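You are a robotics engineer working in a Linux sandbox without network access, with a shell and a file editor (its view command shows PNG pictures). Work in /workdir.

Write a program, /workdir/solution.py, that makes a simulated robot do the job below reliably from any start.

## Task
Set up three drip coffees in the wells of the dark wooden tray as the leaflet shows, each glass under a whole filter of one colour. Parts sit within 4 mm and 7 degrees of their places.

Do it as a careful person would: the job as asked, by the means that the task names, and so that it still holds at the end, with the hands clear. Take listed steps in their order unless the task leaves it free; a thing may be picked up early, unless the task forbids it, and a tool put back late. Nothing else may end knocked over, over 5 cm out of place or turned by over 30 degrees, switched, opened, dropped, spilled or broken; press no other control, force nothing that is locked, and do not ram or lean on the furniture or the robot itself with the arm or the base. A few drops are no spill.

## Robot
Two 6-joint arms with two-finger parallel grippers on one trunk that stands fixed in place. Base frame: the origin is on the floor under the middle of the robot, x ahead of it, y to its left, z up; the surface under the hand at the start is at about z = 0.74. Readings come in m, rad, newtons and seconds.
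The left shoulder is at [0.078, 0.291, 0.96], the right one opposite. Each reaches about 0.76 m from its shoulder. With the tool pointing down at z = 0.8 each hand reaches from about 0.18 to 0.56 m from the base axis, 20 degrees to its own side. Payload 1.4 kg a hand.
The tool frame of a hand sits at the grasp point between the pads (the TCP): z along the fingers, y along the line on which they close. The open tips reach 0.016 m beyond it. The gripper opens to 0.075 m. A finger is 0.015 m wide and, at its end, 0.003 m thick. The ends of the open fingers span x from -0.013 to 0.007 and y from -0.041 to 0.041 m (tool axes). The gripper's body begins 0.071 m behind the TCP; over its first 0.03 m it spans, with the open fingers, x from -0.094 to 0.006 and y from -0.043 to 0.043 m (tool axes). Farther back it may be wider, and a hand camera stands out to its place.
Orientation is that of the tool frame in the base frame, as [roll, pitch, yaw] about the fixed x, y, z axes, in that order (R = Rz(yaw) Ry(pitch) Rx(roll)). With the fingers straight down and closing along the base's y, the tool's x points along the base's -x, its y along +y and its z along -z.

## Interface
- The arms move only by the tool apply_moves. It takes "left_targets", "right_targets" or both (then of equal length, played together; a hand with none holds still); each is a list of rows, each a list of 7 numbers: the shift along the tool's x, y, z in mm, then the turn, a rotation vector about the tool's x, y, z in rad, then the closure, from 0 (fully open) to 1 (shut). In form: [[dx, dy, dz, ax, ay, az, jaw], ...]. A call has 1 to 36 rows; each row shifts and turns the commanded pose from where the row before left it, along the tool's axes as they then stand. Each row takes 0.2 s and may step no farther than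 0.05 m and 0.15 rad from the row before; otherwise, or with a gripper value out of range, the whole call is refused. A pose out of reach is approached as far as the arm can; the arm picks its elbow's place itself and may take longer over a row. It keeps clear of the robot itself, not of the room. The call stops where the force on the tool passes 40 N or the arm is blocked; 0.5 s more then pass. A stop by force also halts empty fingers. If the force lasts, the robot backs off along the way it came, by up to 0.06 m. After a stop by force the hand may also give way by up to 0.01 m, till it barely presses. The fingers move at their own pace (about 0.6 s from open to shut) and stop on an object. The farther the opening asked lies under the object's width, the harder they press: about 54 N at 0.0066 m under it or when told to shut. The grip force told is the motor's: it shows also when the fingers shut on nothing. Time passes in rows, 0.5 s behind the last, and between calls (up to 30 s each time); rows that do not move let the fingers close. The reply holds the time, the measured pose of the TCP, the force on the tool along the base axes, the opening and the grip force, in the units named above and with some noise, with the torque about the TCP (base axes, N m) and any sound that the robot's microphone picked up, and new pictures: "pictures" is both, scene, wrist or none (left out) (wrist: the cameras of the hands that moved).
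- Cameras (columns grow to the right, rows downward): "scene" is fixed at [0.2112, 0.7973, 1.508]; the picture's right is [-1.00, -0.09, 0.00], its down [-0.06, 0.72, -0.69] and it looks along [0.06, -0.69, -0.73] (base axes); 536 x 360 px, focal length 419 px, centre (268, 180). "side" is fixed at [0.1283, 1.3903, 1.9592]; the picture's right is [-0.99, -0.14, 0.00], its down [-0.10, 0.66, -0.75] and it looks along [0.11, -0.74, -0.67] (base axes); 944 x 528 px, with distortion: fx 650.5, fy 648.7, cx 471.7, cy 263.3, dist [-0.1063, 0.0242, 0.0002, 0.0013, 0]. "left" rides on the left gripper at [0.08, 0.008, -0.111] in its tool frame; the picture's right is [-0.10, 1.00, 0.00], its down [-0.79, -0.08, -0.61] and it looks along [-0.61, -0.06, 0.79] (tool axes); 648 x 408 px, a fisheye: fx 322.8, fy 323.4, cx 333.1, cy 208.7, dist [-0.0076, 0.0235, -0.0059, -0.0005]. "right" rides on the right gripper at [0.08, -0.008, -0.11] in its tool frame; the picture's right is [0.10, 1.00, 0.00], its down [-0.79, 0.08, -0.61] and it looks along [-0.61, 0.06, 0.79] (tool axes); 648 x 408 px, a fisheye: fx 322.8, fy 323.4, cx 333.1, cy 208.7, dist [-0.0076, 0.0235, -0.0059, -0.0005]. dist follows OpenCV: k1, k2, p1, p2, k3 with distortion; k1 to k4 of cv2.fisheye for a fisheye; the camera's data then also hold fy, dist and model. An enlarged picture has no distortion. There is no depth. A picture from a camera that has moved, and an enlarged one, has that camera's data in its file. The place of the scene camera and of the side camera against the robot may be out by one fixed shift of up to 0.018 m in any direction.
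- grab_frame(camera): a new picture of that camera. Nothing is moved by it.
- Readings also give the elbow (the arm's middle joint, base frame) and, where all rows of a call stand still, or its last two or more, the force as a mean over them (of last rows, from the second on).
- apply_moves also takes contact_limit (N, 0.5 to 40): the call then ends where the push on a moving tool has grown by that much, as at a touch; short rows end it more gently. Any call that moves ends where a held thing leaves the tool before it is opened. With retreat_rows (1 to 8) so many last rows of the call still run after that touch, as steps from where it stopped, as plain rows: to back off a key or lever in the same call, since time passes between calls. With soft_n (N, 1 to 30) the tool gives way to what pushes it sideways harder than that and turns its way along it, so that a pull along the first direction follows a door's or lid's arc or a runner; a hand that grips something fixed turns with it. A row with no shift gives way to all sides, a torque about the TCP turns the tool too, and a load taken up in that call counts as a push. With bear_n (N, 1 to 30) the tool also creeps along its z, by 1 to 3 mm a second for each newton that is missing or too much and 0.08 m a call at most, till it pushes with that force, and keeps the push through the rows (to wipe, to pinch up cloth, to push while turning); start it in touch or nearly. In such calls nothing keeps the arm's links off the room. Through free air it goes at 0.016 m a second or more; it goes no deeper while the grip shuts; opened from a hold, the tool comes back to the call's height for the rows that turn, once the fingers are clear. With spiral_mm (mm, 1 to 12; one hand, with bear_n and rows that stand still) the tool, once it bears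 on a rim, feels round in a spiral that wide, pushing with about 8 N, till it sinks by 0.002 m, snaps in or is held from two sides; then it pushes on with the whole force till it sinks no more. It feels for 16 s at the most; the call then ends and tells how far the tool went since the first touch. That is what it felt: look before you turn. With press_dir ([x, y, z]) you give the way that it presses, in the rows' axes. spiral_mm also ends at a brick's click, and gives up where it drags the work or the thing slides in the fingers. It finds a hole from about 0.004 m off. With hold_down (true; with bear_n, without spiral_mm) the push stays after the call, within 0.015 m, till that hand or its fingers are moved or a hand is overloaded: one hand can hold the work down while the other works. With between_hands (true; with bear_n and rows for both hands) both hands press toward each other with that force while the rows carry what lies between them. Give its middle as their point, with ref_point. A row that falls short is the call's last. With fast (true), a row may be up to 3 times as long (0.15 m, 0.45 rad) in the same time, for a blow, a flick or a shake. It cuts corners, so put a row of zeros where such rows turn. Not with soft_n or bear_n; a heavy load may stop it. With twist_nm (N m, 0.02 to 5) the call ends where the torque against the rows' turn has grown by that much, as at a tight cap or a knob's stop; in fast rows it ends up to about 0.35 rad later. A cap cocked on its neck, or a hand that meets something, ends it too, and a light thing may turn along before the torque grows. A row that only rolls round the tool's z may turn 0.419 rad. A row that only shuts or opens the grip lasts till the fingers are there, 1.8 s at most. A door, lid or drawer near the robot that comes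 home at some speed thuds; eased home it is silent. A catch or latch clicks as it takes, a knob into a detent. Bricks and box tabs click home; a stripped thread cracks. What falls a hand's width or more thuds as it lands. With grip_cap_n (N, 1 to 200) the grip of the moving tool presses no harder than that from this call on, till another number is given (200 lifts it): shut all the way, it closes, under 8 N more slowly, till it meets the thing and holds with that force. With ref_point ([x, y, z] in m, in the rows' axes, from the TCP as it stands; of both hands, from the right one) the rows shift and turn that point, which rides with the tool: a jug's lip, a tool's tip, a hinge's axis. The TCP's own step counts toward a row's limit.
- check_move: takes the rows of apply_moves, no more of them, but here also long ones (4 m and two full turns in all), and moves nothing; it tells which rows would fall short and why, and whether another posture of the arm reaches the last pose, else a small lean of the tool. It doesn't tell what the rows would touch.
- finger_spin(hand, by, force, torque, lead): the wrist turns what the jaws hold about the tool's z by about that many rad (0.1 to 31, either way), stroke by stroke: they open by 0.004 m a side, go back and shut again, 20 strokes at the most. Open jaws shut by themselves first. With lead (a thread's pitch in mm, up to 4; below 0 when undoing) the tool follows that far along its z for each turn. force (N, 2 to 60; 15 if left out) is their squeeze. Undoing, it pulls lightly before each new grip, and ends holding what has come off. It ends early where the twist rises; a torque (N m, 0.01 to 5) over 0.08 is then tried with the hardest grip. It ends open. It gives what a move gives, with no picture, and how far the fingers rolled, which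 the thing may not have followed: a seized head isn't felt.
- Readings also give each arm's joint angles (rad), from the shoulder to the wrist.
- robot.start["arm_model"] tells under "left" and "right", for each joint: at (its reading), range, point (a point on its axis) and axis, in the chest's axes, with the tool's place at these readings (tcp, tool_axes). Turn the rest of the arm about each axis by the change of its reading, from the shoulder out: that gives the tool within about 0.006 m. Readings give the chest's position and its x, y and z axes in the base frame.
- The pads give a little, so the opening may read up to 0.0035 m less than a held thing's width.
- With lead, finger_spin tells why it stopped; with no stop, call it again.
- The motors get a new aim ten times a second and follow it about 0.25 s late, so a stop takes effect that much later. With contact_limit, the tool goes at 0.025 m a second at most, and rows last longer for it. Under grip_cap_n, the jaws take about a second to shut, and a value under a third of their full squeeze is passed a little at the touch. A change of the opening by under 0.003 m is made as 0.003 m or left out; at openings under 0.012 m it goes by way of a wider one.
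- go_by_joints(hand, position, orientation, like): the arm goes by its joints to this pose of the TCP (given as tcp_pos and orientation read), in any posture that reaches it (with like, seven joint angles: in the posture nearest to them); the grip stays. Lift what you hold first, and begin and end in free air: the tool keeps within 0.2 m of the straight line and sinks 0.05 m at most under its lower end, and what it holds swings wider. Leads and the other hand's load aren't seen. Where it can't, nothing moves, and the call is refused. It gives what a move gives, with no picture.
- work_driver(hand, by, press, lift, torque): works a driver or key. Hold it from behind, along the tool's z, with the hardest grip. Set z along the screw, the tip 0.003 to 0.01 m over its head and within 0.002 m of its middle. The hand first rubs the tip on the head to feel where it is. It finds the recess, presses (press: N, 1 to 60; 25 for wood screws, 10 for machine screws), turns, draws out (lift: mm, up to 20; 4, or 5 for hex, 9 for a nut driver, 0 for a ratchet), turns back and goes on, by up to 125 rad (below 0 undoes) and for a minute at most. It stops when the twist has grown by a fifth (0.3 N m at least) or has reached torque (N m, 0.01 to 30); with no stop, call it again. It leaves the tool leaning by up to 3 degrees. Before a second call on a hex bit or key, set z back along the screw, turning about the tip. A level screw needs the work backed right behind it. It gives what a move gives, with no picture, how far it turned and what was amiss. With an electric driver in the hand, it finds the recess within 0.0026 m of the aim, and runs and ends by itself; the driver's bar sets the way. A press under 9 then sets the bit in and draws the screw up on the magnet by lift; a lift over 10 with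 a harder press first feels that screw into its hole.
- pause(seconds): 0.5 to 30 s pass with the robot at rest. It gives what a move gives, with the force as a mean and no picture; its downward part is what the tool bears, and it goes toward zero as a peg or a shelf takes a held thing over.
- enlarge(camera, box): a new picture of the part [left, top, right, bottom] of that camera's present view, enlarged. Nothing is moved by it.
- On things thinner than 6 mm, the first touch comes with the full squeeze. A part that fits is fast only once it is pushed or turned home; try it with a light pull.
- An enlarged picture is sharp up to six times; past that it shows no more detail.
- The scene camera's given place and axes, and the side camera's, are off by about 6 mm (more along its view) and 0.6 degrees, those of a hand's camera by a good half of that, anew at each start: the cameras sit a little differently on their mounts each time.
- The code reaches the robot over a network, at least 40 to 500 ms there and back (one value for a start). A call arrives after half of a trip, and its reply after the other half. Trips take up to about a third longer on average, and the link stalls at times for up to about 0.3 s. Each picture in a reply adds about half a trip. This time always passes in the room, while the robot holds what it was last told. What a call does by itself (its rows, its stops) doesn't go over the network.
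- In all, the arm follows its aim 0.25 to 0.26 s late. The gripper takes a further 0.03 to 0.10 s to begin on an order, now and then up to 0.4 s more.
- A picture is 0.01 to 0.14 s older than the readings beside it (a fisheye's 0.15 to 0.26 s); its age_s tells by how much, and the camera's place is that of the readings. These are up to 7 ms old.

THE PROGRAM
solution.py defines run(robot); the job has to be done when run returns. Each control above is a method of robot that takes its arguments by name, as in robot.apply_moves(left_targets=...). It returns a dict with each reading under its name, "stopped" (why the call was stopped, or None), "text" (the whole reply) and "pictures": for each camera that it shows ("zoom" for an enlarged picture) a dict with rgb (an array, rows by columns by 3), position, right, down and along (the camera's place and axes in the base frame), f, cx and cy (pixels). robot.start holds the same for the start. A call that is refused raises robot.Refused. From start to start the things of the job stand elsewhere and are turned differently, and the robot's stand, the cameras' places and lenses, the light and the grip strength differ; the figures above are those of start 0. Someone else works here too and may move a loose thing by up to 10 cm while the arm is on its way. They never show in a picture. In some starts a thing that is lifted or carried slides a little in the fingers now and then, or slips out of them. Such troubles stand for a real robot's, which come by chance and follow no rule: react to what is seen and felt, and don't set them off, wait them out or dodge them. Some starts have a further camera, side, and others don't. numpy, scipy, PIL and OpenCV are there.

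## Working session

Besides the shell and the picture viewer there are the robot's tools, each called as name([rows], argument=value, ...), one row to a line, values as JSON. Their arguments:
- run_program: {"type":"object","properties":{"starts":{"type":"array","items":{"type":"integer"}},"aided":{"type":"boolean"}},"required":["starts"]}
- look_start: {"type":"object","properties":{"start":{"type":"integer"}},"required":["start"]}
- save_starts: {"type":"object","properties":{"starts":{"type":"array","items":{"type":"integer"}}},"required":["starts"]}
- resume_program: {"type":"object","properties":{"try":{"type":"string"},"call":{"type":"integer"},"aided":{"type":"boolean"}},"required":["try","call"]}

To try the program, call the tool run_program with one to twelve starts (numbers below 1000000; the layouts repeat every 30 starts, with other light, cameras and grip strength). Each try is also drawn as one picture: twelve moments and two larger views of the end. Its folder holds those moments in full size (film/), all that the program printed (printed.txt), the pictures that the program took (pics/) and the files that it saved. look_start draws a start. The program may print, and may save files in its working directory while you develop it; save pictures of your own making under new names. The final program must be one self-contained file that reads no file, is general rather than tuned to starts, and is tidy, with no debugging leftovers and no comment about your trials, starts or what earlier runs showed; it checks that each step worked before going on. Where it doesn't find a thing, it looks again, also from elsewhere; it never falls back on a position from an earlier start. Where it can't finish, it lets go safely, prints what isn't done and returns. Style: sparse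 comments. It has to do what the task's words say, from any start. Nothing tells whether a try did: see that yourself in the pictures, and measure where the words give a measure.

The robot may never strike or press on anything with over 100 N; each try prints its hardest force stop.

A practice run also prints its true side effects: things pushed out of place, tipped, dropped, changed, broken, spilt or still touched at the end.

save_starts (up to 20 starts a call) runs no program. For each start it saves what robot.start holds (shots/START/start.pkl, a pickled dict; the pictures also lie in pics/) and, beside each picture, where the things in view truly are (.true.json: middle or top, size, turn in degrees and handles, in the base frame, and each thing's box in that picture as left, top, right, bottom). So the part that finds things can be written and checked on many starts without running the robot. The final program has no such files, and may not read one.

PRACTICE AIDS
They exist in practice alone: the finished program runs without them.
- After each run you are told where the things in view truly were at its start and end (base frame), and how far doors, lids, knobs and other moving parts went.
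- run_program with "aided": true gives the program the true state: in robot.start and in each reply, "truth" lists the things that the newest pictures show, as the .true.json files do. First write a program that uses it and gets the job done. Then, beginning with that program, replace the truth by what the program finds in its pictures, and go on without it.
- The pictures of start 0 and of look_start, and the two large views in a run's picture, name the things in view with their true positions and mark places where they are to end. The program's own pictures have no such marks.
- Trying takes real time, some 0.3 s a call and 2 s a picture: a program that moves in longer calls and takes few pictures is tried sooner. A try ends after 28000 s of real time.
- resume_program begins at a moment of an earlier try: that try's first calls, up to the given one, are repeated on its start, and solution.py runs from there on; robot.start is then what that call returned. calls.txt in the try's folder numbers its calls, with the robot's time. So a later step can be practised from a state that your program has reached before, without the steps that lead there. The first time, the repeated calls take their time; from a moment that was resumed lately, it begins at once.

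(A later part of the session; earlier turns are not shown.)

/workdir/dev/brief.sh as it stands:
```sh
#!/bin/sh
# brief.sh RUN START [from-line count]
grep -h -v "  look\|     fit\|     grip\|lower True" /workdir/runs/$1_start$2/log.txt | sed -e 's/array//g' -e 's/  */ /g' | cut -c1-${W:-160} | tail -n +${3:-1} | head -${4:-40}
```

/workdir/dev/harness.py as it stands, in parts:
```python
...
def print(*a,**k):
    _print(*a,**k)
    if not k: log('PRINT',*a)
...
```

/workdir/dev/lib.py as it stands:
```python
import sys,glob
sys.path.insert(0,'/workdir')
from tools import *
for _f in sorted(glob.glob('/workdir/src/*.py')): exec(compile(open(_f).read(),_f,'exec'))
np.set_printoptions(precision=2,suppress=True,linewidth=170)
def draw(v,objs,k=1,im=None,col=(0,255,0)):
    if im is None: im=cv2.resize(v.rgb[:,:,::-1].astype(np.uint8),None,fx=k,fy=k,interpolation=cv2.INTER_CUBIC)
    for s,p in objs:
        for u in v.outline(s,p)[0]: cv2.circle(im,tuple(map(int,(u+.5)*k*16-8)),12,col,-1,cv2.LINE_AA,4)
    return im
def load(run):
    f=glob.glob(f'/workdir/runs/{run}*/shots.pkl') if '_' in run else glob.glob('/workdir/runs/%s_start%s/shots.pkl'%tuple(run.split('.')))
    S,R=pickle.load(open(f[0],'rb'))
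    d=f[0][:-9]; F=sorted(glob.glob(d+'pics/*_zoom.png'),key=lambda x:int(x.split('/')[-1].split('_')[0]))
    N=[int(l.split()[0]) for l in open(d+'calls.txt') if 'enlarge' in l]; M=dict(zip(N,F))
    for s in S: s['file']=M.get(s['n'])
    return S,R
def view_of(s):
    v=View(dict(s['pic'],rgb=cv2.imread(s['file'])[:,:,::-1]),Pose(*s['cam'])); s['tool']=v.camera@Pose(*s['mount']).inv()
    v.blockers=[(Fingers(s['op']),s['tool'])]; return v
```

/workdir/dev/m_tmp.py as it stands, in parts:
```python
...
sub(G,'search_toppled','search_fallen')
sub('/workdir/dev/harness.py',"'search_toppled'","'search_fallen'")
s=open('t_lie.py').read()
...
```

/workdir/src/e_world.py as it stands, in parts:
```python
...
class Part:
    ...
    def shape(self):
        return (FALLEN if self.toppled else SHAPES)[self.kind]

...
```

```bash
cd /workdir; sed -n 236,253p src/d_arm.py; sed -n 1,40p src/f_plan.py; grep -n "class Stand" -A32 src/b_shapes.py; sed -n 1,400p runs/059_start1322/log.txt | grep -n "306.1 260.0" ; tail -3 runs/059_start1322/calls.txt | cut -c1-300
```

```text
        if around is not None:
            q = self.mount.into(around)
            uv = self.lens["f"] * unit(q[:, :2]) * np.arctan2(flat(q), q[:, 2])[:, None]
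            box = np.clip(np.r_[uv.min(0), uv.max(0)], [-220, -200, -160, -160], [160, 60, 220, 110])
        box = np.maximum(box + [self.lens["cx"], self.lens["cy"]] * 2, 0)
        self.take(self.call("pause", seconds=0.5))
        reply = self.call("enlarge", camera=self.name, box=[int(edge) for edge in box])
        return Shot(self, reply["pictures"]["zoom"], self.angles, self.opening)

    def calibrate(self):
        """Finds where the camera truly sits from the outline of the fingers."""
        shot = self.shoot(np.array([[7, -55, -10], [7, 55, -10], [7, 0, -50], [20, 0, 30]]) * MM)
        prior = spread_about(self.mount.p, 0.004, 0.005)
        fit = View(shot.picture, self.mount).fit(Fingers(shot.opening), upright([0, 0, 0]), prior)
        if fit is None or fit.quality < 0.7:
            return False
        self.mount = fit.pose.inv() @ self.mount
        return True


# ---------------------------------------------------------------- where a hand fits

@dataclass
class Handling:
    """Heights are over the part's own foot."""
    opening: float  # to go over it
    width: float  # as read while it is held
    tips: float  # height of the fingertips
    touch: float  # where the pads bear, over the fingertips
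    seat: float  # over the foot of what it rests on
    depth: float  # how far it sinks into that
    ahead: float  # how much farther from the camera it hangs than it looks


HANDLING = {kind: Handling(*np.array(sizes) * MM) for kind, sizes in {
    "glass": (75, 60.5, 57, 14, 11, 7, 0),
    "plate": (75, 64, 10.5, 3.5, 72, 6, 0),
    "chamber": (75, 57, 36, 13, 7.6, 8, 0),
    "press": (36, 11, 21, 7, 22, 34, 0.75),
    "lid": (38, 14, 15, 7, 49.8, 6, 0.45)}.items()}
CORNERS = np.array([(6.5, 0, -20), (6.5, 0, 16), (-4.15, 0, 15.9), (-27, 0, -10)]) * MM
PAD = join(line(a, b, 0.1 * MM) for a, b in zip(CORNERS, CORNERS[1:]))[0]
TILTS = np.r_[-2.3:-1.3:6j, -0.9:1.2:22j, 1.3:2.3:6j]  # the outer ones go across the waist of a lying part
TURNS = np.linspace(-2.0, 2.0, 21)
TIP = np.array([1, 0, 16]) * MM
HOVER, DRAG = 0.035, 0.08
SPARE = 0.007  # nearer than this to its full stretch an arm cannot be steered


def tip_height(tcp, R):
    return tcp[..., 2] + (R[..., 2, :] @ CORNERS.T).min(-1)


def grasp_at(kind, pose, heading, tilt):
    """The tool's place and axes that put the part's axis through the middle of the pads."""
    handling, R = HANDLING[kind], tool_rot(heading, tilt)
    ahead, _, up = np.moveaxis(tool_rot(0.0, tilt) @ PAD.T, -2, 0)
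    lowest = up.min(-1, keepdims=True)
102:class Stand:
103-    """The beam that carries the arms."""
104-    front, side, top = 0.165, 0.44, 0.865
105-
106-    @classmethod
107-    def distance(cls, points):
108-        return outside(points[..., 0] - cls.front, np.abs(points[..., 1]) - cls.side, points[..., 2] - cls.top)
109-
110-    @classmethod
111-    def hides(cls, points, eye):
112-        share = np.clip((cls.top - 0.001 - points[:, 2:]) / (eye[..., 2:] - points[:, 2:] + 1e-9), 0, 1)
113-        return cls.distance(points + (eye - points) * share) < 0
114-
115-
116-class Fingers(Shape):
117-    """Both fingers in the tool frame; y is counted outward from the pad."""
118-    outer = np.array([(6.5, 0.6, 16), (6.5, 2.0, 16), (6.65, 2.9, 15), (6.8, 7.6, -11.6), (7.0, 22.25, -47)]) * MM
119-    inner = np.array([(6.0, 0.15, 16), (-4.15, 0.05, 15.75), (-16.75, 0.05, 2), (-45.45, 1.95, -30)]) * MM
120-
121-    def __init__(self, opening):
122-        self.gap = np.array([0, opening / 2, 0])
123-
124-    def edges(self, eye):
125-        pieces = []
126-        for side in (1, -1):
127-            faces_eye = self.gap[1] - side * eye[1] > 8 * MM
128-            for path in (self.outer, self.inner) if faces_eye else (self.outer,):
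129-                path = (path + self.gap) * [1, side, 1]
130-                pieces += [line(a, b, 0.8 * MM) for a, b in zip(path, path[1:])]
131-        return join(pieces)
132-
133-    def hides(self, points, eye):
134-        ray, margin = points - eye, 1.2 * MM
392: 368   605 PICK clear glass left tilt 1.5 cost 3.4 slot None spot [306.1 260.0 767.0] LAY
954 1563.7 s apply_moves
955 1565.8 s apply_moves
956 1566.0 s grab_frame
```

```bash
cd /workdir; awk '$1>=368 && $1<=530' runs/059_start1322/log.txt | sed -e 's/array//g' -e 's/  */ /g' | cut -c1-210 | head -50; ls runs/059_start1322 runs/059_start1322/film; ls runs/059_start1322/pics | wc -l
```

```text
 368 605 fit wtr q0.81 s0.26 d[0.6 0.1 0.5] lean0.3
 368 605 look 75 l f872 wtr
 368 605 fit cgl q0.77 s0.95 d[-0.0 -1.0 0.2] lean0.1
 368 605 fit cgl q0.77 s0.95 d[-0.0 -1.0 0.2] lean0.1
 368 605 placed clear glass truth (([430.0, 64.0, 751.0]), 0) 
 368 605 PICK clear glass left tilt 1.5 cost 3.4 slot None spot [306.1 260.0 767.0] LAY
 372 640 fit cgl q0.74 s1.00 d[-0.8 0.7 -1.3] lean87.7
 372 640 fit bpl q0.78 s0.72 d[-0.6 0.9 1.3] lean0.2
 372 640 fit rpl q0.86 s0.48 d[-0.2 0.1 -0.7] lean0.5
 372 640 fit gpl q0.71 s0.79 d[ 2.8 1.6 -2.0] lean0.4
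 372 640 look 76 l f359 cgl bpl rpl gpl
 375 644 fit cgl q0.66 s1.00 d[ 0.2 1.0 -1.8] lean87.5
 375 644 look 77 l f888 cgl
 378 647 fit cgl q0.66 s1.00 d[-0.0 0.6 -1.1] lean87.5
 378 647 look 78 l f760 cgl
 390 659 lower True 12 off [-1.2 0.4 0.9] turn [ 0.1 -0.1 0.1] spare 238 F [ 1.9 -0.3 -0.2]
 394 663 grip q0.59 [39.1 -0.7 11.1] lean 88.0 axis [-57.2 0.7]
 394 663 picked True open 58.0
 397 668 grip q0.47 [39.1 -0.7 11.1] lean 87.0 axis [-57.2 0.7]
 397 668 look 79 l f671 
 400 671 grip q0.50 [37.5 -0.7 12.2] lean 83.3 axis [-56.8 1.1]
 400 671 look 80 l f665 
 402 674 lower True 2 off [0.1 0.2 6.4] turn [ 0.1 -0.3 0.0] spare 186 F [-3.6 -0.2 -0.7]
 404 676 grip q0.59 [ 26.8 -3.4 -19.6] lean 142.3 axis [-37.7 6.6]
 404 676 look 81 l f682 
 429 703 SHORT left hand out of reach, approached as far as the arm can: row 1 (row 1: the arm would meet the robot's body; short by 0.004 m and 0.017 rad)
 429 703 PRINT Trouble: the left arm stopped: it cannot go there
 429 703 RECOVER
 432 707 SHORT left hand out of reach, approached as far as the arm can: row 1 (row 1: the arm would meet the robot's body; short by 0.016 m and 0.07 rad)
 432 707 PRINT Trouble: the left arm stopped: it cannot go there
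 432 707 RECOVER
 438 715 grip q0.80 [ 22.4 -2.3 -19.5] lean 87.5 axis [-38.8 7.4]
 438 715 fit gpl q0.71 s0.23 d[ 1.5 1.1 -0.8] lean0.6
 438 715 look 82 l f604 gpl
 441 718 grip q0.82 [ 19.0 -1.2 -21.7] lean 85.9 axis [-40.2 7.6]
 441 718 fit gpl q0.79 s0.37 d[ 4.6 1.5 -0.4] lean0.9
 441 718 look 83 l f578 gpl
 489 767 lower True 48 off [2.1 0.7 7.8] turn [-0.3 -1.1 0.1] spare 286 F [-2.6 -0.7 4.6]
 491 768 grip q0.80 [ 16.2 -0.1 -12.6] lean 106.5 axis [-23.9 2.2]
 491 768 fit gpl q0.80 s0.41 d[ 0.4 2.1 -1.0] lean0.5
 491 768 look 84 l f545 gpl
 494 774 STOPPED stopped in row 2 (left hand): the force on the tool passed its limit at 43 N (the readings are from after the stop); the commanded pose is now the measured one
 494 774 PRINT Trouble: the left arm stopped: stopped in row 2 (left hand): the force on the tool passed its limit at 43 N (the readings are from after the stop); the commanded pose is now the measured one
 494 774 RECOVER
 500 781 grip q0.95 [ 18.8 -2.2 -20.7] lean 91.5 axis [-26.2 2.8]
 500 781 fit rpl q0.93 s0.39 d[5.7 3.2 1.9] lean2.3
 500 781 fit gpl q0.64 s0.52 d[-0.1 2.6 0.2] lean0.9
 500 781 look 85 l f677 rpl gpl
 503 784 grip q1.08 [ 21.3 -2.3 -23.9] lean 91.8 axis [-25.9 2.3]
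 503 784 fit rpl q0.90 s0.38 d[4.3 3.0 1.4] lean1.9
runs/059_start1322:
calls.txt
film
film.png
log.txt
pics
printed.txt
shots.pkl
solution.py

runs/059_start1322/film:
00_0s.png
01_38s.png
02_122s.png
03_182s.png
04_260s.png
05_366s.png
06_570s.png
07_788s.png
08_983s.png
09_1170s.png
10_1440s.png
11_1566s.png
258
```

View /workdir/runs/059_start1322/film.png

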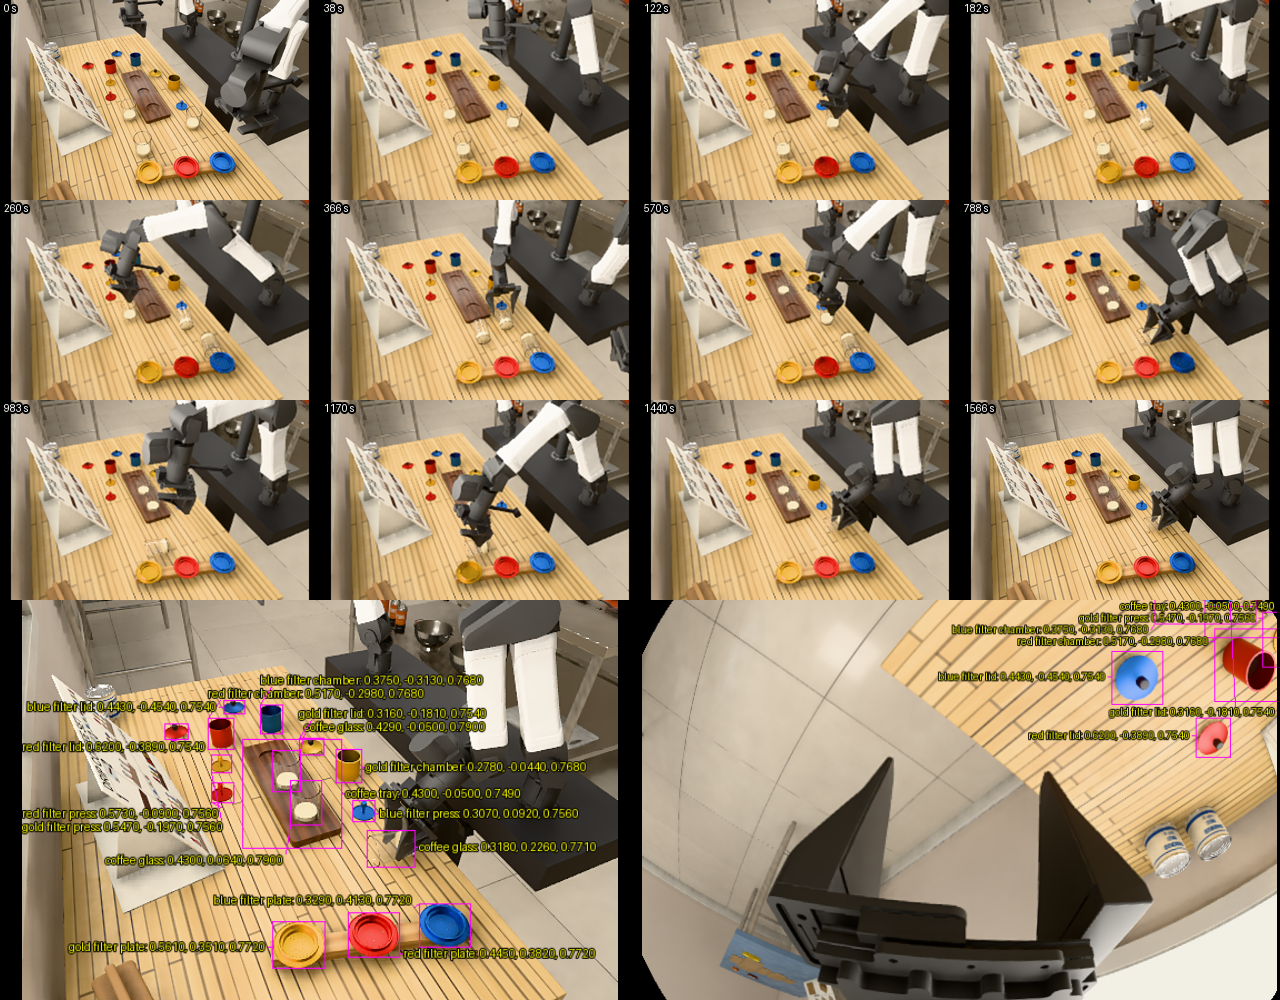

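```bash
cd /workdir; ls runs/059_start1322/pics | sed -n 76,92p; cat dev/crop.py; cat dev/harness.py
```

```text
167_zoom.png
179_zoom.json
179_zoom.png
193_zoom.json
193_zoom.png
196_zoom.json
196_zoom.png
200_zoom.json
200_zoom.png
207_zoom.json
207_zoom.png
210_zoom.json
210_zoom.png
213_zoom.json
213_zoom.png
232_zoom.json
232_zoom.png
from lib import *
run,name,lo,hi=sys.argv[1],sys.argv[2],int(sys.argv[3]),int(sys.argv[4]); N=int(sys.argv[5]) if len(sys.argv)>5 else 5
S,R=load(run); ims=[]
for i,s in enumerate(S):
    T=[t for t in s['truth'] if t['name']==name.replace('_',' filter ')]
    if lo<s['n']<hi and s['file'] and T:
        v=view_of(s); p=np.array(T[0]['centre']); d=np.linalg.norm(p-v.camera.p)
        if v.framed(p,20) and d<.42 and v.shows(p[None])[0]:
            u=v.pixels(p).astype(int); r=int(.06*v.f/d); im=cv2.copyMakeBorder(cv2.imread(s['file']),r,r,r,r,0)
            c=cv2.resize(im[u[1]:u[1]+2*r,u[0]:u[0]+2*r],(220,220),interpolation=cv2.INTER_CUBIC)
            cv2.putText(c,'%d %.2f'%(i,d),(2,14),0,.5,(0,0,0)); ims.append(c); t=T[0]
print(len(ims),t)
ims=ims[:N]+[0*ims[0]]*(N-len(ims[:N])); cv2.imwrite(sys.argv[6] if len(sys.argv)>6 else '/tmp/a.png',np.hstack(ims))


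# ---- dev harness (not part of the program)
import pickle, time, traceback
LOG=open('log.txt','w',buffering=1); SHOTS=[]; TR={}; ROWS=[]
np.set_printoptions(precision=1,suppress=True,linewidth=200,floatmode='fixed')
def log(*a): _print('%4d %5.0f'%(Spy.n,Spy.t),*a,file=LOG)
class Spy:
    n=0; t=0; truth=[]
    def __init__(s,r): s.r=r; s.start=r.start; s.Refused=r.Refused
    def __getattr__(s,k):
        def f(**a):
            rep=getattr(s.r,k)(**a); Spy.n+=1; Spy.t=rep.get('time_s',Spy.t); Spy.last=rep
            if k=='enlarge': Spy.truth=rep.get('truth') or []
            if rep.get('stopped'): log('STOPPED',rep['stopped'])
            for l in rep['text'].split('\n'):
                if 'out of reach' in l: log('SHORT',l[:150])
                if 'sound' in l.lower() or 'hear' in l.lower(): log('SOUND',l)
            return rep
        return f
def true_of(part,p):
    c=[t for t in Spy.truth if t['name'].split()[-1]==part.kind and t['name'].split()[0] in('coffee',part.colour)]
    if not c: return None
    t=min(c,key=lambda t:flat(np.array(t['centre'])-p)); return np.array([*t['centre'][:2],t['foot_top_z'][0]]),t['tilt']
def wrap(cls,name,before=None,after=None):
    f=getattr(cls,name)
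    def g(*a,**k):
        n=Spy.n
        if before: before(*a,**k)
        r=f(*a,**k)
        if after: g.calls=Spy.n-n; after(r,g.calls,*a,**k)
        return r
    setattr(cls,name,g)
def a_digest(r,n,W,shot,search=False,skip=None):
    view,conf=r; arm=shot.arm
    SHOTS.append(dict(n=getattr(shot,'n',Spy.n),pic={k:v for k,v in shot.picture.items() if k!='rgb'},cam=(view.camera.p,view.camera.R),mount=(arm.mount.p,arm.mount.R),op=shot.opening,hand=arm.name,angles=shot.angles,search=search,
        parts=[(p.kind,p.colour,p.pose.p,p.pose.R,p in conf,p.slot) for p in W.standing()],load=arm.load and (arm.load.kind,arm.load.colour,arm.grip.p,arm.grip.R),truth=Spy.truth))
    log('  look',len(SHOTS)-1,arm.name[0],'f%d'%view.f,' '.join(p.colour[0]+p.kind[:2] for p in conf))
wrap(World,'digest',after=a_digest)
def a_track(r,n,W,view,shot,part,slack=None):
    if slack or np.linalg.norm(part.pose.p-view.camera.p)<.24 and Job.on: log('     fit',part.colour[0]+part.kind[:2],r and 'q%.2f s%.2f d%s lean%.1f'%(r.quality,r.share,(r.pose.p-part.pose.p)*1e3,np.degrees(lean(r.pose.R[:,2]))))
Job.on=False
wrap(World,'track',after=a_track)
def b_pick(J,m): Job.on=True; log('PICK',m.part,m.arm.name,'tilt %.1f cost %.1f'%(m.tilt,m.cost),'slot',m.slot,'spot',m.spot is not None and m.spot*1e3,'LAY' if m.slant[2,2]<.5 else '')
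wrap(Job,'pick',before=b_pick,after=lambda r,n,J,m:log(' picked',bool(m.arm.load),'open %.1f'%(m.arm.opening*1e3)))
wrap(Job,'lower',after=lambda r,n,J,arm,goal,point,h,lee:log('  lower',r,n,'off',(arm.tool.out(point)-goal.out(point))*1e3,'turn',np.degrees(rotvec(arm.tool.R@goal.R.T)),'spare %.0f'%(1e3*arm.solve(goal.p,goal.R)[1]),'F',np.array(Spy.last.get(arm.name+'_wrist_force',0.))))
def a_grip(r,n,J,shot):
    arm=shot.arm; w=arm.tool@arm.grip; log('     grip',r and 'q%.2f'%r.quality,arm.grip.p*1e3,'lean %.1f'%np.degrees(lean(w.R[:,2])),'axis',np.degrees(arm.grip.R[:2,2]))
wrap(Job,'check_grip',after=a_grip)
def a_place(r,n,J,m):
    t=true_of(m.part,m.part.pose.p); s=''
    if m.arm.load: return log(' KEPT HOLD')
    if t and m.slot is not None:
        b=J.planner.bearer(m.slot,m.part.kind)
        if b is not J.world.tray: u=true_of(b,b.pose.p); s='true rel %s est rel %s'%(u and (t[0]-u[0])*1e3,(m.part.pose.p-b.pose.p)*1e3)
    log(' placed',m.part,'truth',t and (t[0]*1e3,t[1]),s)
wrap(Job,'place',after=a_place)
wrap(Job,'inspect',after=lambda r,n,J,arm,p:(not r or n>2 and arm) and log(' INSPECT',p,r,n,'askew' if p.askew else ''))
wrap(Job,'hunt',before=lambda J,ps:ps and log('HUNT',*ps),after=lambda r,n,J,ps:ps and log(' hunted',n,*[(str(p),p.sure,p.pose.p*1e3) for p in ps]))
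wrap(Job,'recover',before=lambda J:log('RECOVER'))
_print=print
def print(*a,**k):
    _print(*a,**k)
    if not k: log('PRINT',*a)
wrap(Arm,'shoot',after=lambda r,n,a,around=None:setattr(r,'n',Spy.n))
wrap(Arm,'calibrate',after=lambda r,n,a:log('calibrate',a.name,r,a.mount.p*1e3))
def a_survey(r,n,J):
    for a in J.arms: e=J.belief.x[a.index]; log(a.name,'dq',np.degrees(e[:6]),'tool',e[6:9]*1e3,np.degrees(e[9:12]),'base',e[12:15]*1e3)
    log('unsure',*J.world.unsure())
wrap(Job,'survey',after=a_survey)
def verdict(robot):
    T=robot.grab_frame(camera='scene').get('truth') or []
    tray=[t for t in T if 'tray' in t['name']]
    if not tray: return 'no truth'
    a=np.radians(tray[0]['yaw'])%np.pi; bad=[]; worst=0
    for slot,c in enumerate(COLOURS):
        w=np.array(tray[0]['centre'][:2])+(1-slot)*.115*np.array([np.cos(a),np.sin(a)])
        for k,z in zip(KINDS,(.751,.823,.831,.853,.881)):
            c_=[t for t in T if t['name'].split()[-1]==k and t['name'].split()[0] in('coffee',c)]
            if not c_: bad.append(c+' '+k+' unseen'); continue
            t=min(c_,key=lambda t:flat(np.array(t['centre'][:2])-w)); d=flat(np.array(t['centre'][:2])-w); worst=max(worst,d)
            if d>.0039 or t['tilt']>3 or abs(t['foot_top_z'][0]-z)>.0025: bad.append('%s %s d%.0f t%d z%.3f'%(c,k,d*1e3,t['tilt'],t['foot_top_z'][0]))
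    return 'VERDICT %s worst %.1f'%(bad[:4] or 'ok',worst*1e3)
_run=run
def run(robot):
    t=time.time()
    try: _run(Spy(robot))
    except Exception: log(traceback.format_exc()); print('CRASH',traceback.format_exc()[-400:])
    print(verdict(robot))
    pickle.dump((SHOTS,ROWS),open('shots.pkl','wb')); print('calls',Spy.n,'sim',Spy.t,'real %.0f'%(time.time()-t))
def a_top(r,n,W,view,shot,part):
    if part.sighted:
        t=true_of(part,part.pose.p); log(' TOPPLED?',part,part.pose.out(part.shape.middle)*1e3,'az %.0f lean %.0f merit %.2f'%(np.degrees(azimuth(part.pose.R[:,2])),np.degrees(lean(part.pose.R[:,2])),part.merit),'true',t and (t[0][:2]*1e3,t[1]))
wrap(World,'search_fallen',after=a_top)
wrap(Job,'draw_in',before=lambda J,m:log('DRAW IN',m.part,m.arm.name,m.cost,m.reach.p*1e3,m.reach.R[2]))

def a_nudge(r,n,arm,point,goal):
    off=arm.tool.out(point)-goal.p; h=unit(np.cross(goal.R[:,1],UP))
    ROWS.append((Spy.n,arm.name,arm.load and arm.load.kind,arm.tool.out(point),goal.p,h,np.array(Spy.last.get(arm.name+'_wrist_force',0.))))
wrap(Arm,'nudge',after=a_nudge)
```

```bash
cd /workdir/dev; cat > /tmp/sheet.py <<'E'
import sys; sys.path.insert(0,'/workdir/dev')
from lib import *
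run=sys.argv[1]; idx=[int(a) for a in sys.argv[2:]]
S,R=load(run); ims=[]
for i in idx:
    s=S[i]; im=cv2.imread(s['file']); im=cv2.resize(im,(400,int(400*im.shape[0]/im.shape[1])),interpolation=cv2.INTER_AREA)
    c=np.zeros((330,400,3),np.uint8); c[:min(330,im.shape[0])]=im[:330]; cv2.putText(c,'%d n%d'%(i,s['n']),(2,14),0,.5,(0,0,255)); ims.append(c)
    print(i,[ (np.round(t['centre'],3).tolist(),t['tilt']) for t in s['truth'] if 'glass' in t['name']])
while len(ims)%3: ims.append(0*ims[0])
cv2.imwrite('/tmp/a.png',np.vstack([np.hstack(ims[k:k+3]) for k in range(0,len(ims),3)]))
E
python /tmp/sheet.py 059.1322 78 79 80 81 82 84; awk '$1>=662' ../runs/059_start1322/log.txt | sed -e 's/array//g' -e 's/  */ /g' | cut -c1-170 | head -40
```

```text
78 [([0.323, 0.332, 0.768], 87), ([0.429, -0.05, 0.79], 0), ([0.43, 0.064, 0.79], 0)]
79 [([0.343, 0.258, 0.8], 86), ([0.429, -0.05, 0.79], 0), ([0.43, 0.064, 0.79], 0)]
80 [([0.345, 0.258, 0.785], 86), ([0.429, -0.05, 0.79], 0), ([0.43, 0.064, 0.79], 0)]
81 [([0.343, 0.258, 0.773], 89), ([0.429, -0.05, 0.79], 0), ([0.43, 0.064, 0.79], 0)]
82 [([0.458, 0.24, 0.805], 41), ([0.429, -0.05, 0.79], 0), ([0.43, 0.064, 0.79], 0)]
84 [([0.459, 0.239, 0.776], 72), ([0.429, -0.05, 0.79], 0), ([0.43, 0.064, 0.79], 0)]
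 662 1186 grip q0.70 [ 23.3 -3.9 -26.7] lean 138.3 axis [-20.6 5.3]
 662 1186 picked True open 56.5
 665 1192 grip q0.86 [ 22.5 -3.8 -23.6] lean 92.7 axis [-21.8 4.4]
 665 1192 fit cgl q0.47 s0.90 d[ 1.6 -4.6 -0.3] lean1.2
 665 1192 fit wtr q0.67 s0.26 d[-1.2 0.6 -3.2] lean0.2
 665 1192 fit gpl q0.89 s0.57 d[-4.8 5.0 -4.1] lean0.7
 665 1192 fit rpr None
 665 1192 look 126 l f471 cgl wtr gpl
 666 1194 SHORT left hand out of reach, approached as far as the arm can: row 4 (row 4: the arm would meet the robot's body; short by 0.009 m and 0.035 rad)
 666 1194 PRINT Trouble: the left arm stopped: it cannot go there
 666 1194 RECOVER
 670 1200 SHORT left hand out of reach, approached as far as the arm can: row 1 (row 1: the arm would meet the robot's body; short by 0.024 m and 0.0 rad)
 670 1200 PRINT Trouble: the left arm stopped: it cannot go there
 670 1200 RECOVER
 672 1202 SHORT left hand out of reach, approached as far as the arm can: row 1 (row 1: the arm would meet the robot's body; short by 0.014 m and 0.017 rad)
 674 1205 SHORT left hand out of reach, approached as far as the arm can: row 1 (row 1: the arm would meet the robot's body; short by 0.026 m and 0.0 rad)
 674 1205 PRINT Trouble: the left arm stopped: it cannot go there
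 674 1205 RECOVER
 676 1207 SHORT left hand out of reach, approached as far as the arm can: row 1 (row 1: the arm would meet the robot's body; short by 0.014 m and 0.0 rad)
 678 1210 SHORT left hand out of reach, approached as far as the arm can: row 1 (row 1: the arm would meet the robot's body; short by 0.027 m and 0.0 rad)
 678 1210 PRINT Trouble: the left arm stopped: it cannot go there
 678 1210 RECOVER
 680 1213 SHORT left hand out of reach, approached as far as the arm can: row 1 (row 1: the arm would meet the robot's body; short by 0.014 m and 0.0 rad)
 682 1216 SHORT left hand out of reach, approached as far as the arm can: row 1 (row 1: the arm would meet the robot's body; short by 0.027 m and 0.017 rad)
 682 1216 PRINT Trouble: the left arm stopped: it cannot go there
 682 1216 RECOVER
 684 1218 SHORT left hand out of reach, approached as far as the arm can: row 1 (row 1: the arm would meet the robot's body; short by 0.014 m and 0.0 rad)
 686 1221 SHORT left hand out of reach, approached as far as the arm can: row 1 (row 1: the arm would meet the robot's body; short by 0.026 m and 0.0 rad)
 686 1221 PRINT Trouble: the left arm stopped: it cannot go there
 686 1221 RECOVER
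 688 1223 SHORT left hand out of reach, approached as far as the arm can: row 1 (row 1: the arm would meet the robot's body; short by 0.014 m and 0.0 rad)
 690 1226 SHORT left hand out of reach, approached as far as the arm can: row 1 (row 1: the arm would meet the robot's body; short by 0.026 m and 0.0 rad)
 690 1226 PRINT Trouble: the left arm stopped: it cannot go there
 690 1226 RECOVER
 692 1228 SHORT left hand out of reach, approached as far as the arm can: row 1 (row 1: the arm would meet the robot's body; short by 0.014 m and 0.0 rad)
 694 1231 SHORT left hand out of reach, approached as far as the arm can: row 1 (row 1: the arm would meet the robot's body; short by 0.027 m and 0.0 rad)
 694 1231 PRINT Trouble: the left arm stopped: it cannot go there
 694 1231 RECOVER
 696 1233 SHORT left hand out of reach, approached as far as the arm can: row 1 (row 1: the arm would meet the robot's body; short by 0.013 m and 0.0 rad)
 698 1236 SHORT left hand out of reach, approached as far as the arm can: row 1 (row 1: the arm would meet the robot's body; short by 0.028 m and 0.0 rad)
```

View /tmp/a.png

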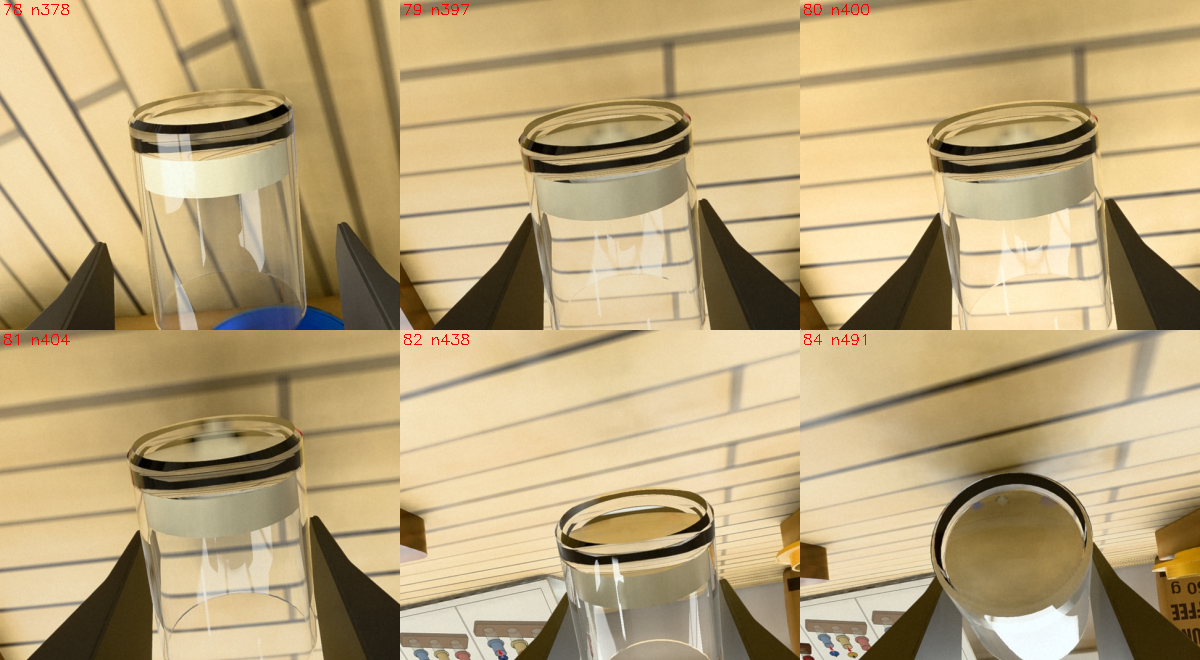

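```bash
cd /workdir; W=170 sh dev/brief.sh 059 1324 5 75
```

```text
 51 76 unsure
 51 76 PICK clear glass left tilt 0.4 cost 0.2 slot 0 spot False 
 73 141 picked True open 61.2
 73 141 DROP clear glass [0.5 0.2 0.7] -1.8 -1.1
 78 157 PRINT Trouble: dropped on purpose
 78 157 RECOVER
 82 162 HUNT clear glass
 88 179 TOPPLED? clear glass [546.9 198.0 766.4] az -98 lean 87 merit 0.65 true (([542.0, 197.0]), 86)
 94 194 hunted 12 ('clear glass', np.True_, ([551.4, 235.8, 766.1]))
 94 194 PICK clear glass left tilt 0.4 cost 0.2 slot 0 spot False 
 114 224 picked True open 60.1
 114 224 DROP clear glass [0.4 0.2 0.7] -1.7 -1.1
 119 240 PRINT Trouble: dropped on purpose
 119 240 RECOVER
 123 245 HUNT clear glass
 126 251 TOPPLED? clear glass [342.0 157.3 764.0] az -103 lean 86 merit 0.75 true (([337.0, 157.0]), 86)
 132 266 hunted 9 ('clear glass', np.True_, ([350.2, 194.9, 763.4]))
 132 266 PICK clear glass left tilt 0.7 cost 2.1 slot 0 spot False 
 136 277 picked False open 74.9
 136 277 PICK clear glass left tilt 0.8 cost 2.3 slot None spot [435.0 245.0 740.0] 
 160 338 picked True open 60.1
 179 364 placed clear glass truth (([431.0, 244.0, 740.0]), 0) 
 179 364 PICK clear glass left tilt 0.4 cost 0.3 slot 0 spot False 
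 200 392 picked True open 61.2
 236 435 placed clear glass truth (([523.0, 82.0, 751.0]), 0) 
 236 435 PICK clear glass right tilt 1.1 cost 4.3 slot None spot [ 570.0 -370.0 740.0] 
 266 498 picked True open 60.5
 266 498 DROP clear glass [0.4 0.0 0.7] -0.1 -1.0
 271 514 PRINT Trouble: dropped on purpose
 271 514 RECOVER
 279 534 HUNT clear glass
 285 544 hunted 6 ('clear glass', np.True_, ([366.2, 12.0, 740.0]))
 285 544 PICK clear glass right tilt 0.3 cost 0.0 slot 2 spot False 
 308 584 picked True open 60.5
 341 624 placed clear glass truth (([ 528.0, -147.0, 751.0]), 0) 
 341 624 PICK clear glass left tilt -0.9 cost 10.9 slot None spot [375.0 185.0 740.0] 
 353 656 picked False open 73.8
 353 656 HUNT clear glass
 359 674 TOPPLED? clear glass [545.9 197.0 768.8] az -97 lean 87 merit 0.69 true (([542.0, 197.0]), 86)
 365 689 hunted 12 ('clear glass', np.True_, ([551.3, 235.6, 765.5]))
 365 689 PICK clear glass left tilt -0.9 cost 12.3 slot None spot [375.0 185.0 740.0] 
 376 712 picked False open 73.8
 376 712 HUNT clear glass
 382 730 TOPPLED? clear glass [546.7 197.8 766.3] az -98 lean 87 merit 0.70 true (([542.0, 197.0]), 86)
 388 746 hunted 12 ('clear glass', np.True_, ([551.3, 235.6, 765.8]))
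 388 746 PICK clear glass left tilt -0.9 cost 13.8 slot None spot [375.0 185.0 740.0] 
 399 769 picked False open 73.8
 399 769 HUNT clear glass
 405 786 TOPPLED? clear glass [545.6 196.9 769.4] az -97 lean 87 merit 0.70 true (([542.0, 197.0]), 86)
 411 802 hunted 12 ('clear glass', np.True_, ([551.3, 235.5, 766.2]))
 411 802 PICK clear glass left tilt -0.9 cost 15.4 slot None spot [375.0 185.0 740.0] 
 422 825 picked False open 73.8
 422 825 HUNT clear glass
 428 843 TOPPLED? clear glass [545.8 197.1 768.7] az -97 lean 87 merit 0.69 true (([542.0, 197.0]), 86)
 434 860 hunted 12 ('clear glass', np.True_, ([551.3, 235.4, 765.8]))
 434 860 PICK clear glass left tilt -0.9 cost 16.9 slot None spot [375.0 185.0 740.0] 
 445 884 picked False open 73.8
 445 884 HUNT clear glass
 451 902 TOPPLED? clear glass [545.6 196.8 769.3] az -97 lean 88 merit 0.69 true (([542.0, 197.0]), 86)
 457 917 hunted 12 ('clear glass', np.True_, ([551.8, 236.2, 764.2]))
 457 917 PICK clear glass left tilt -0.9 cost 18.2 slot None spot [375.0 185.0 740.0] 
 468 941 picked False open 73.8
 468 941 HUNT clear glass
 474 959 TOPPLED? clear glass [546.7 197.3 767.7] az -97 lean 87 merit 0.69 true (([542.0, 197.0]), 86)
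 480 974 hunted 12 ('clear glass', np.True_, ([551.3, 235.4, 765.7]))
 480 974 PICK clear glass left tilt -0.9 cost 19.9 slot None spot [375.0 185.0 740.0] 
 491 997 picked False open 73.8
 491 997 HUNT clear glass
 497 1015 TOPPLED? clear glass [545.3 196.8 769.8] az -97 lean 88 merit 0.70 true (([542.0, 197.0]), 86)
 503 1031 hunted 12 ('clear glass', np.True_, ([551.3, 235.7, 765.7]))
 503 1031 PICK clear glass left tilt -0.9 cost 21.3 slot None spot [375.0 185.0 740.0] 
 514 1054 picked False open 73.8
 514 1054 HUNT clear glass
 520 1072 TOPPLED? clear glass [546.5 197.5 767.6] az -98 lean 87 merit 0.69 true (([542.0, 197.0]), 86)
 526 1088 hunted 12 ('clear glass', np.True_, ([551.5, 235.4, 765.7]))
```

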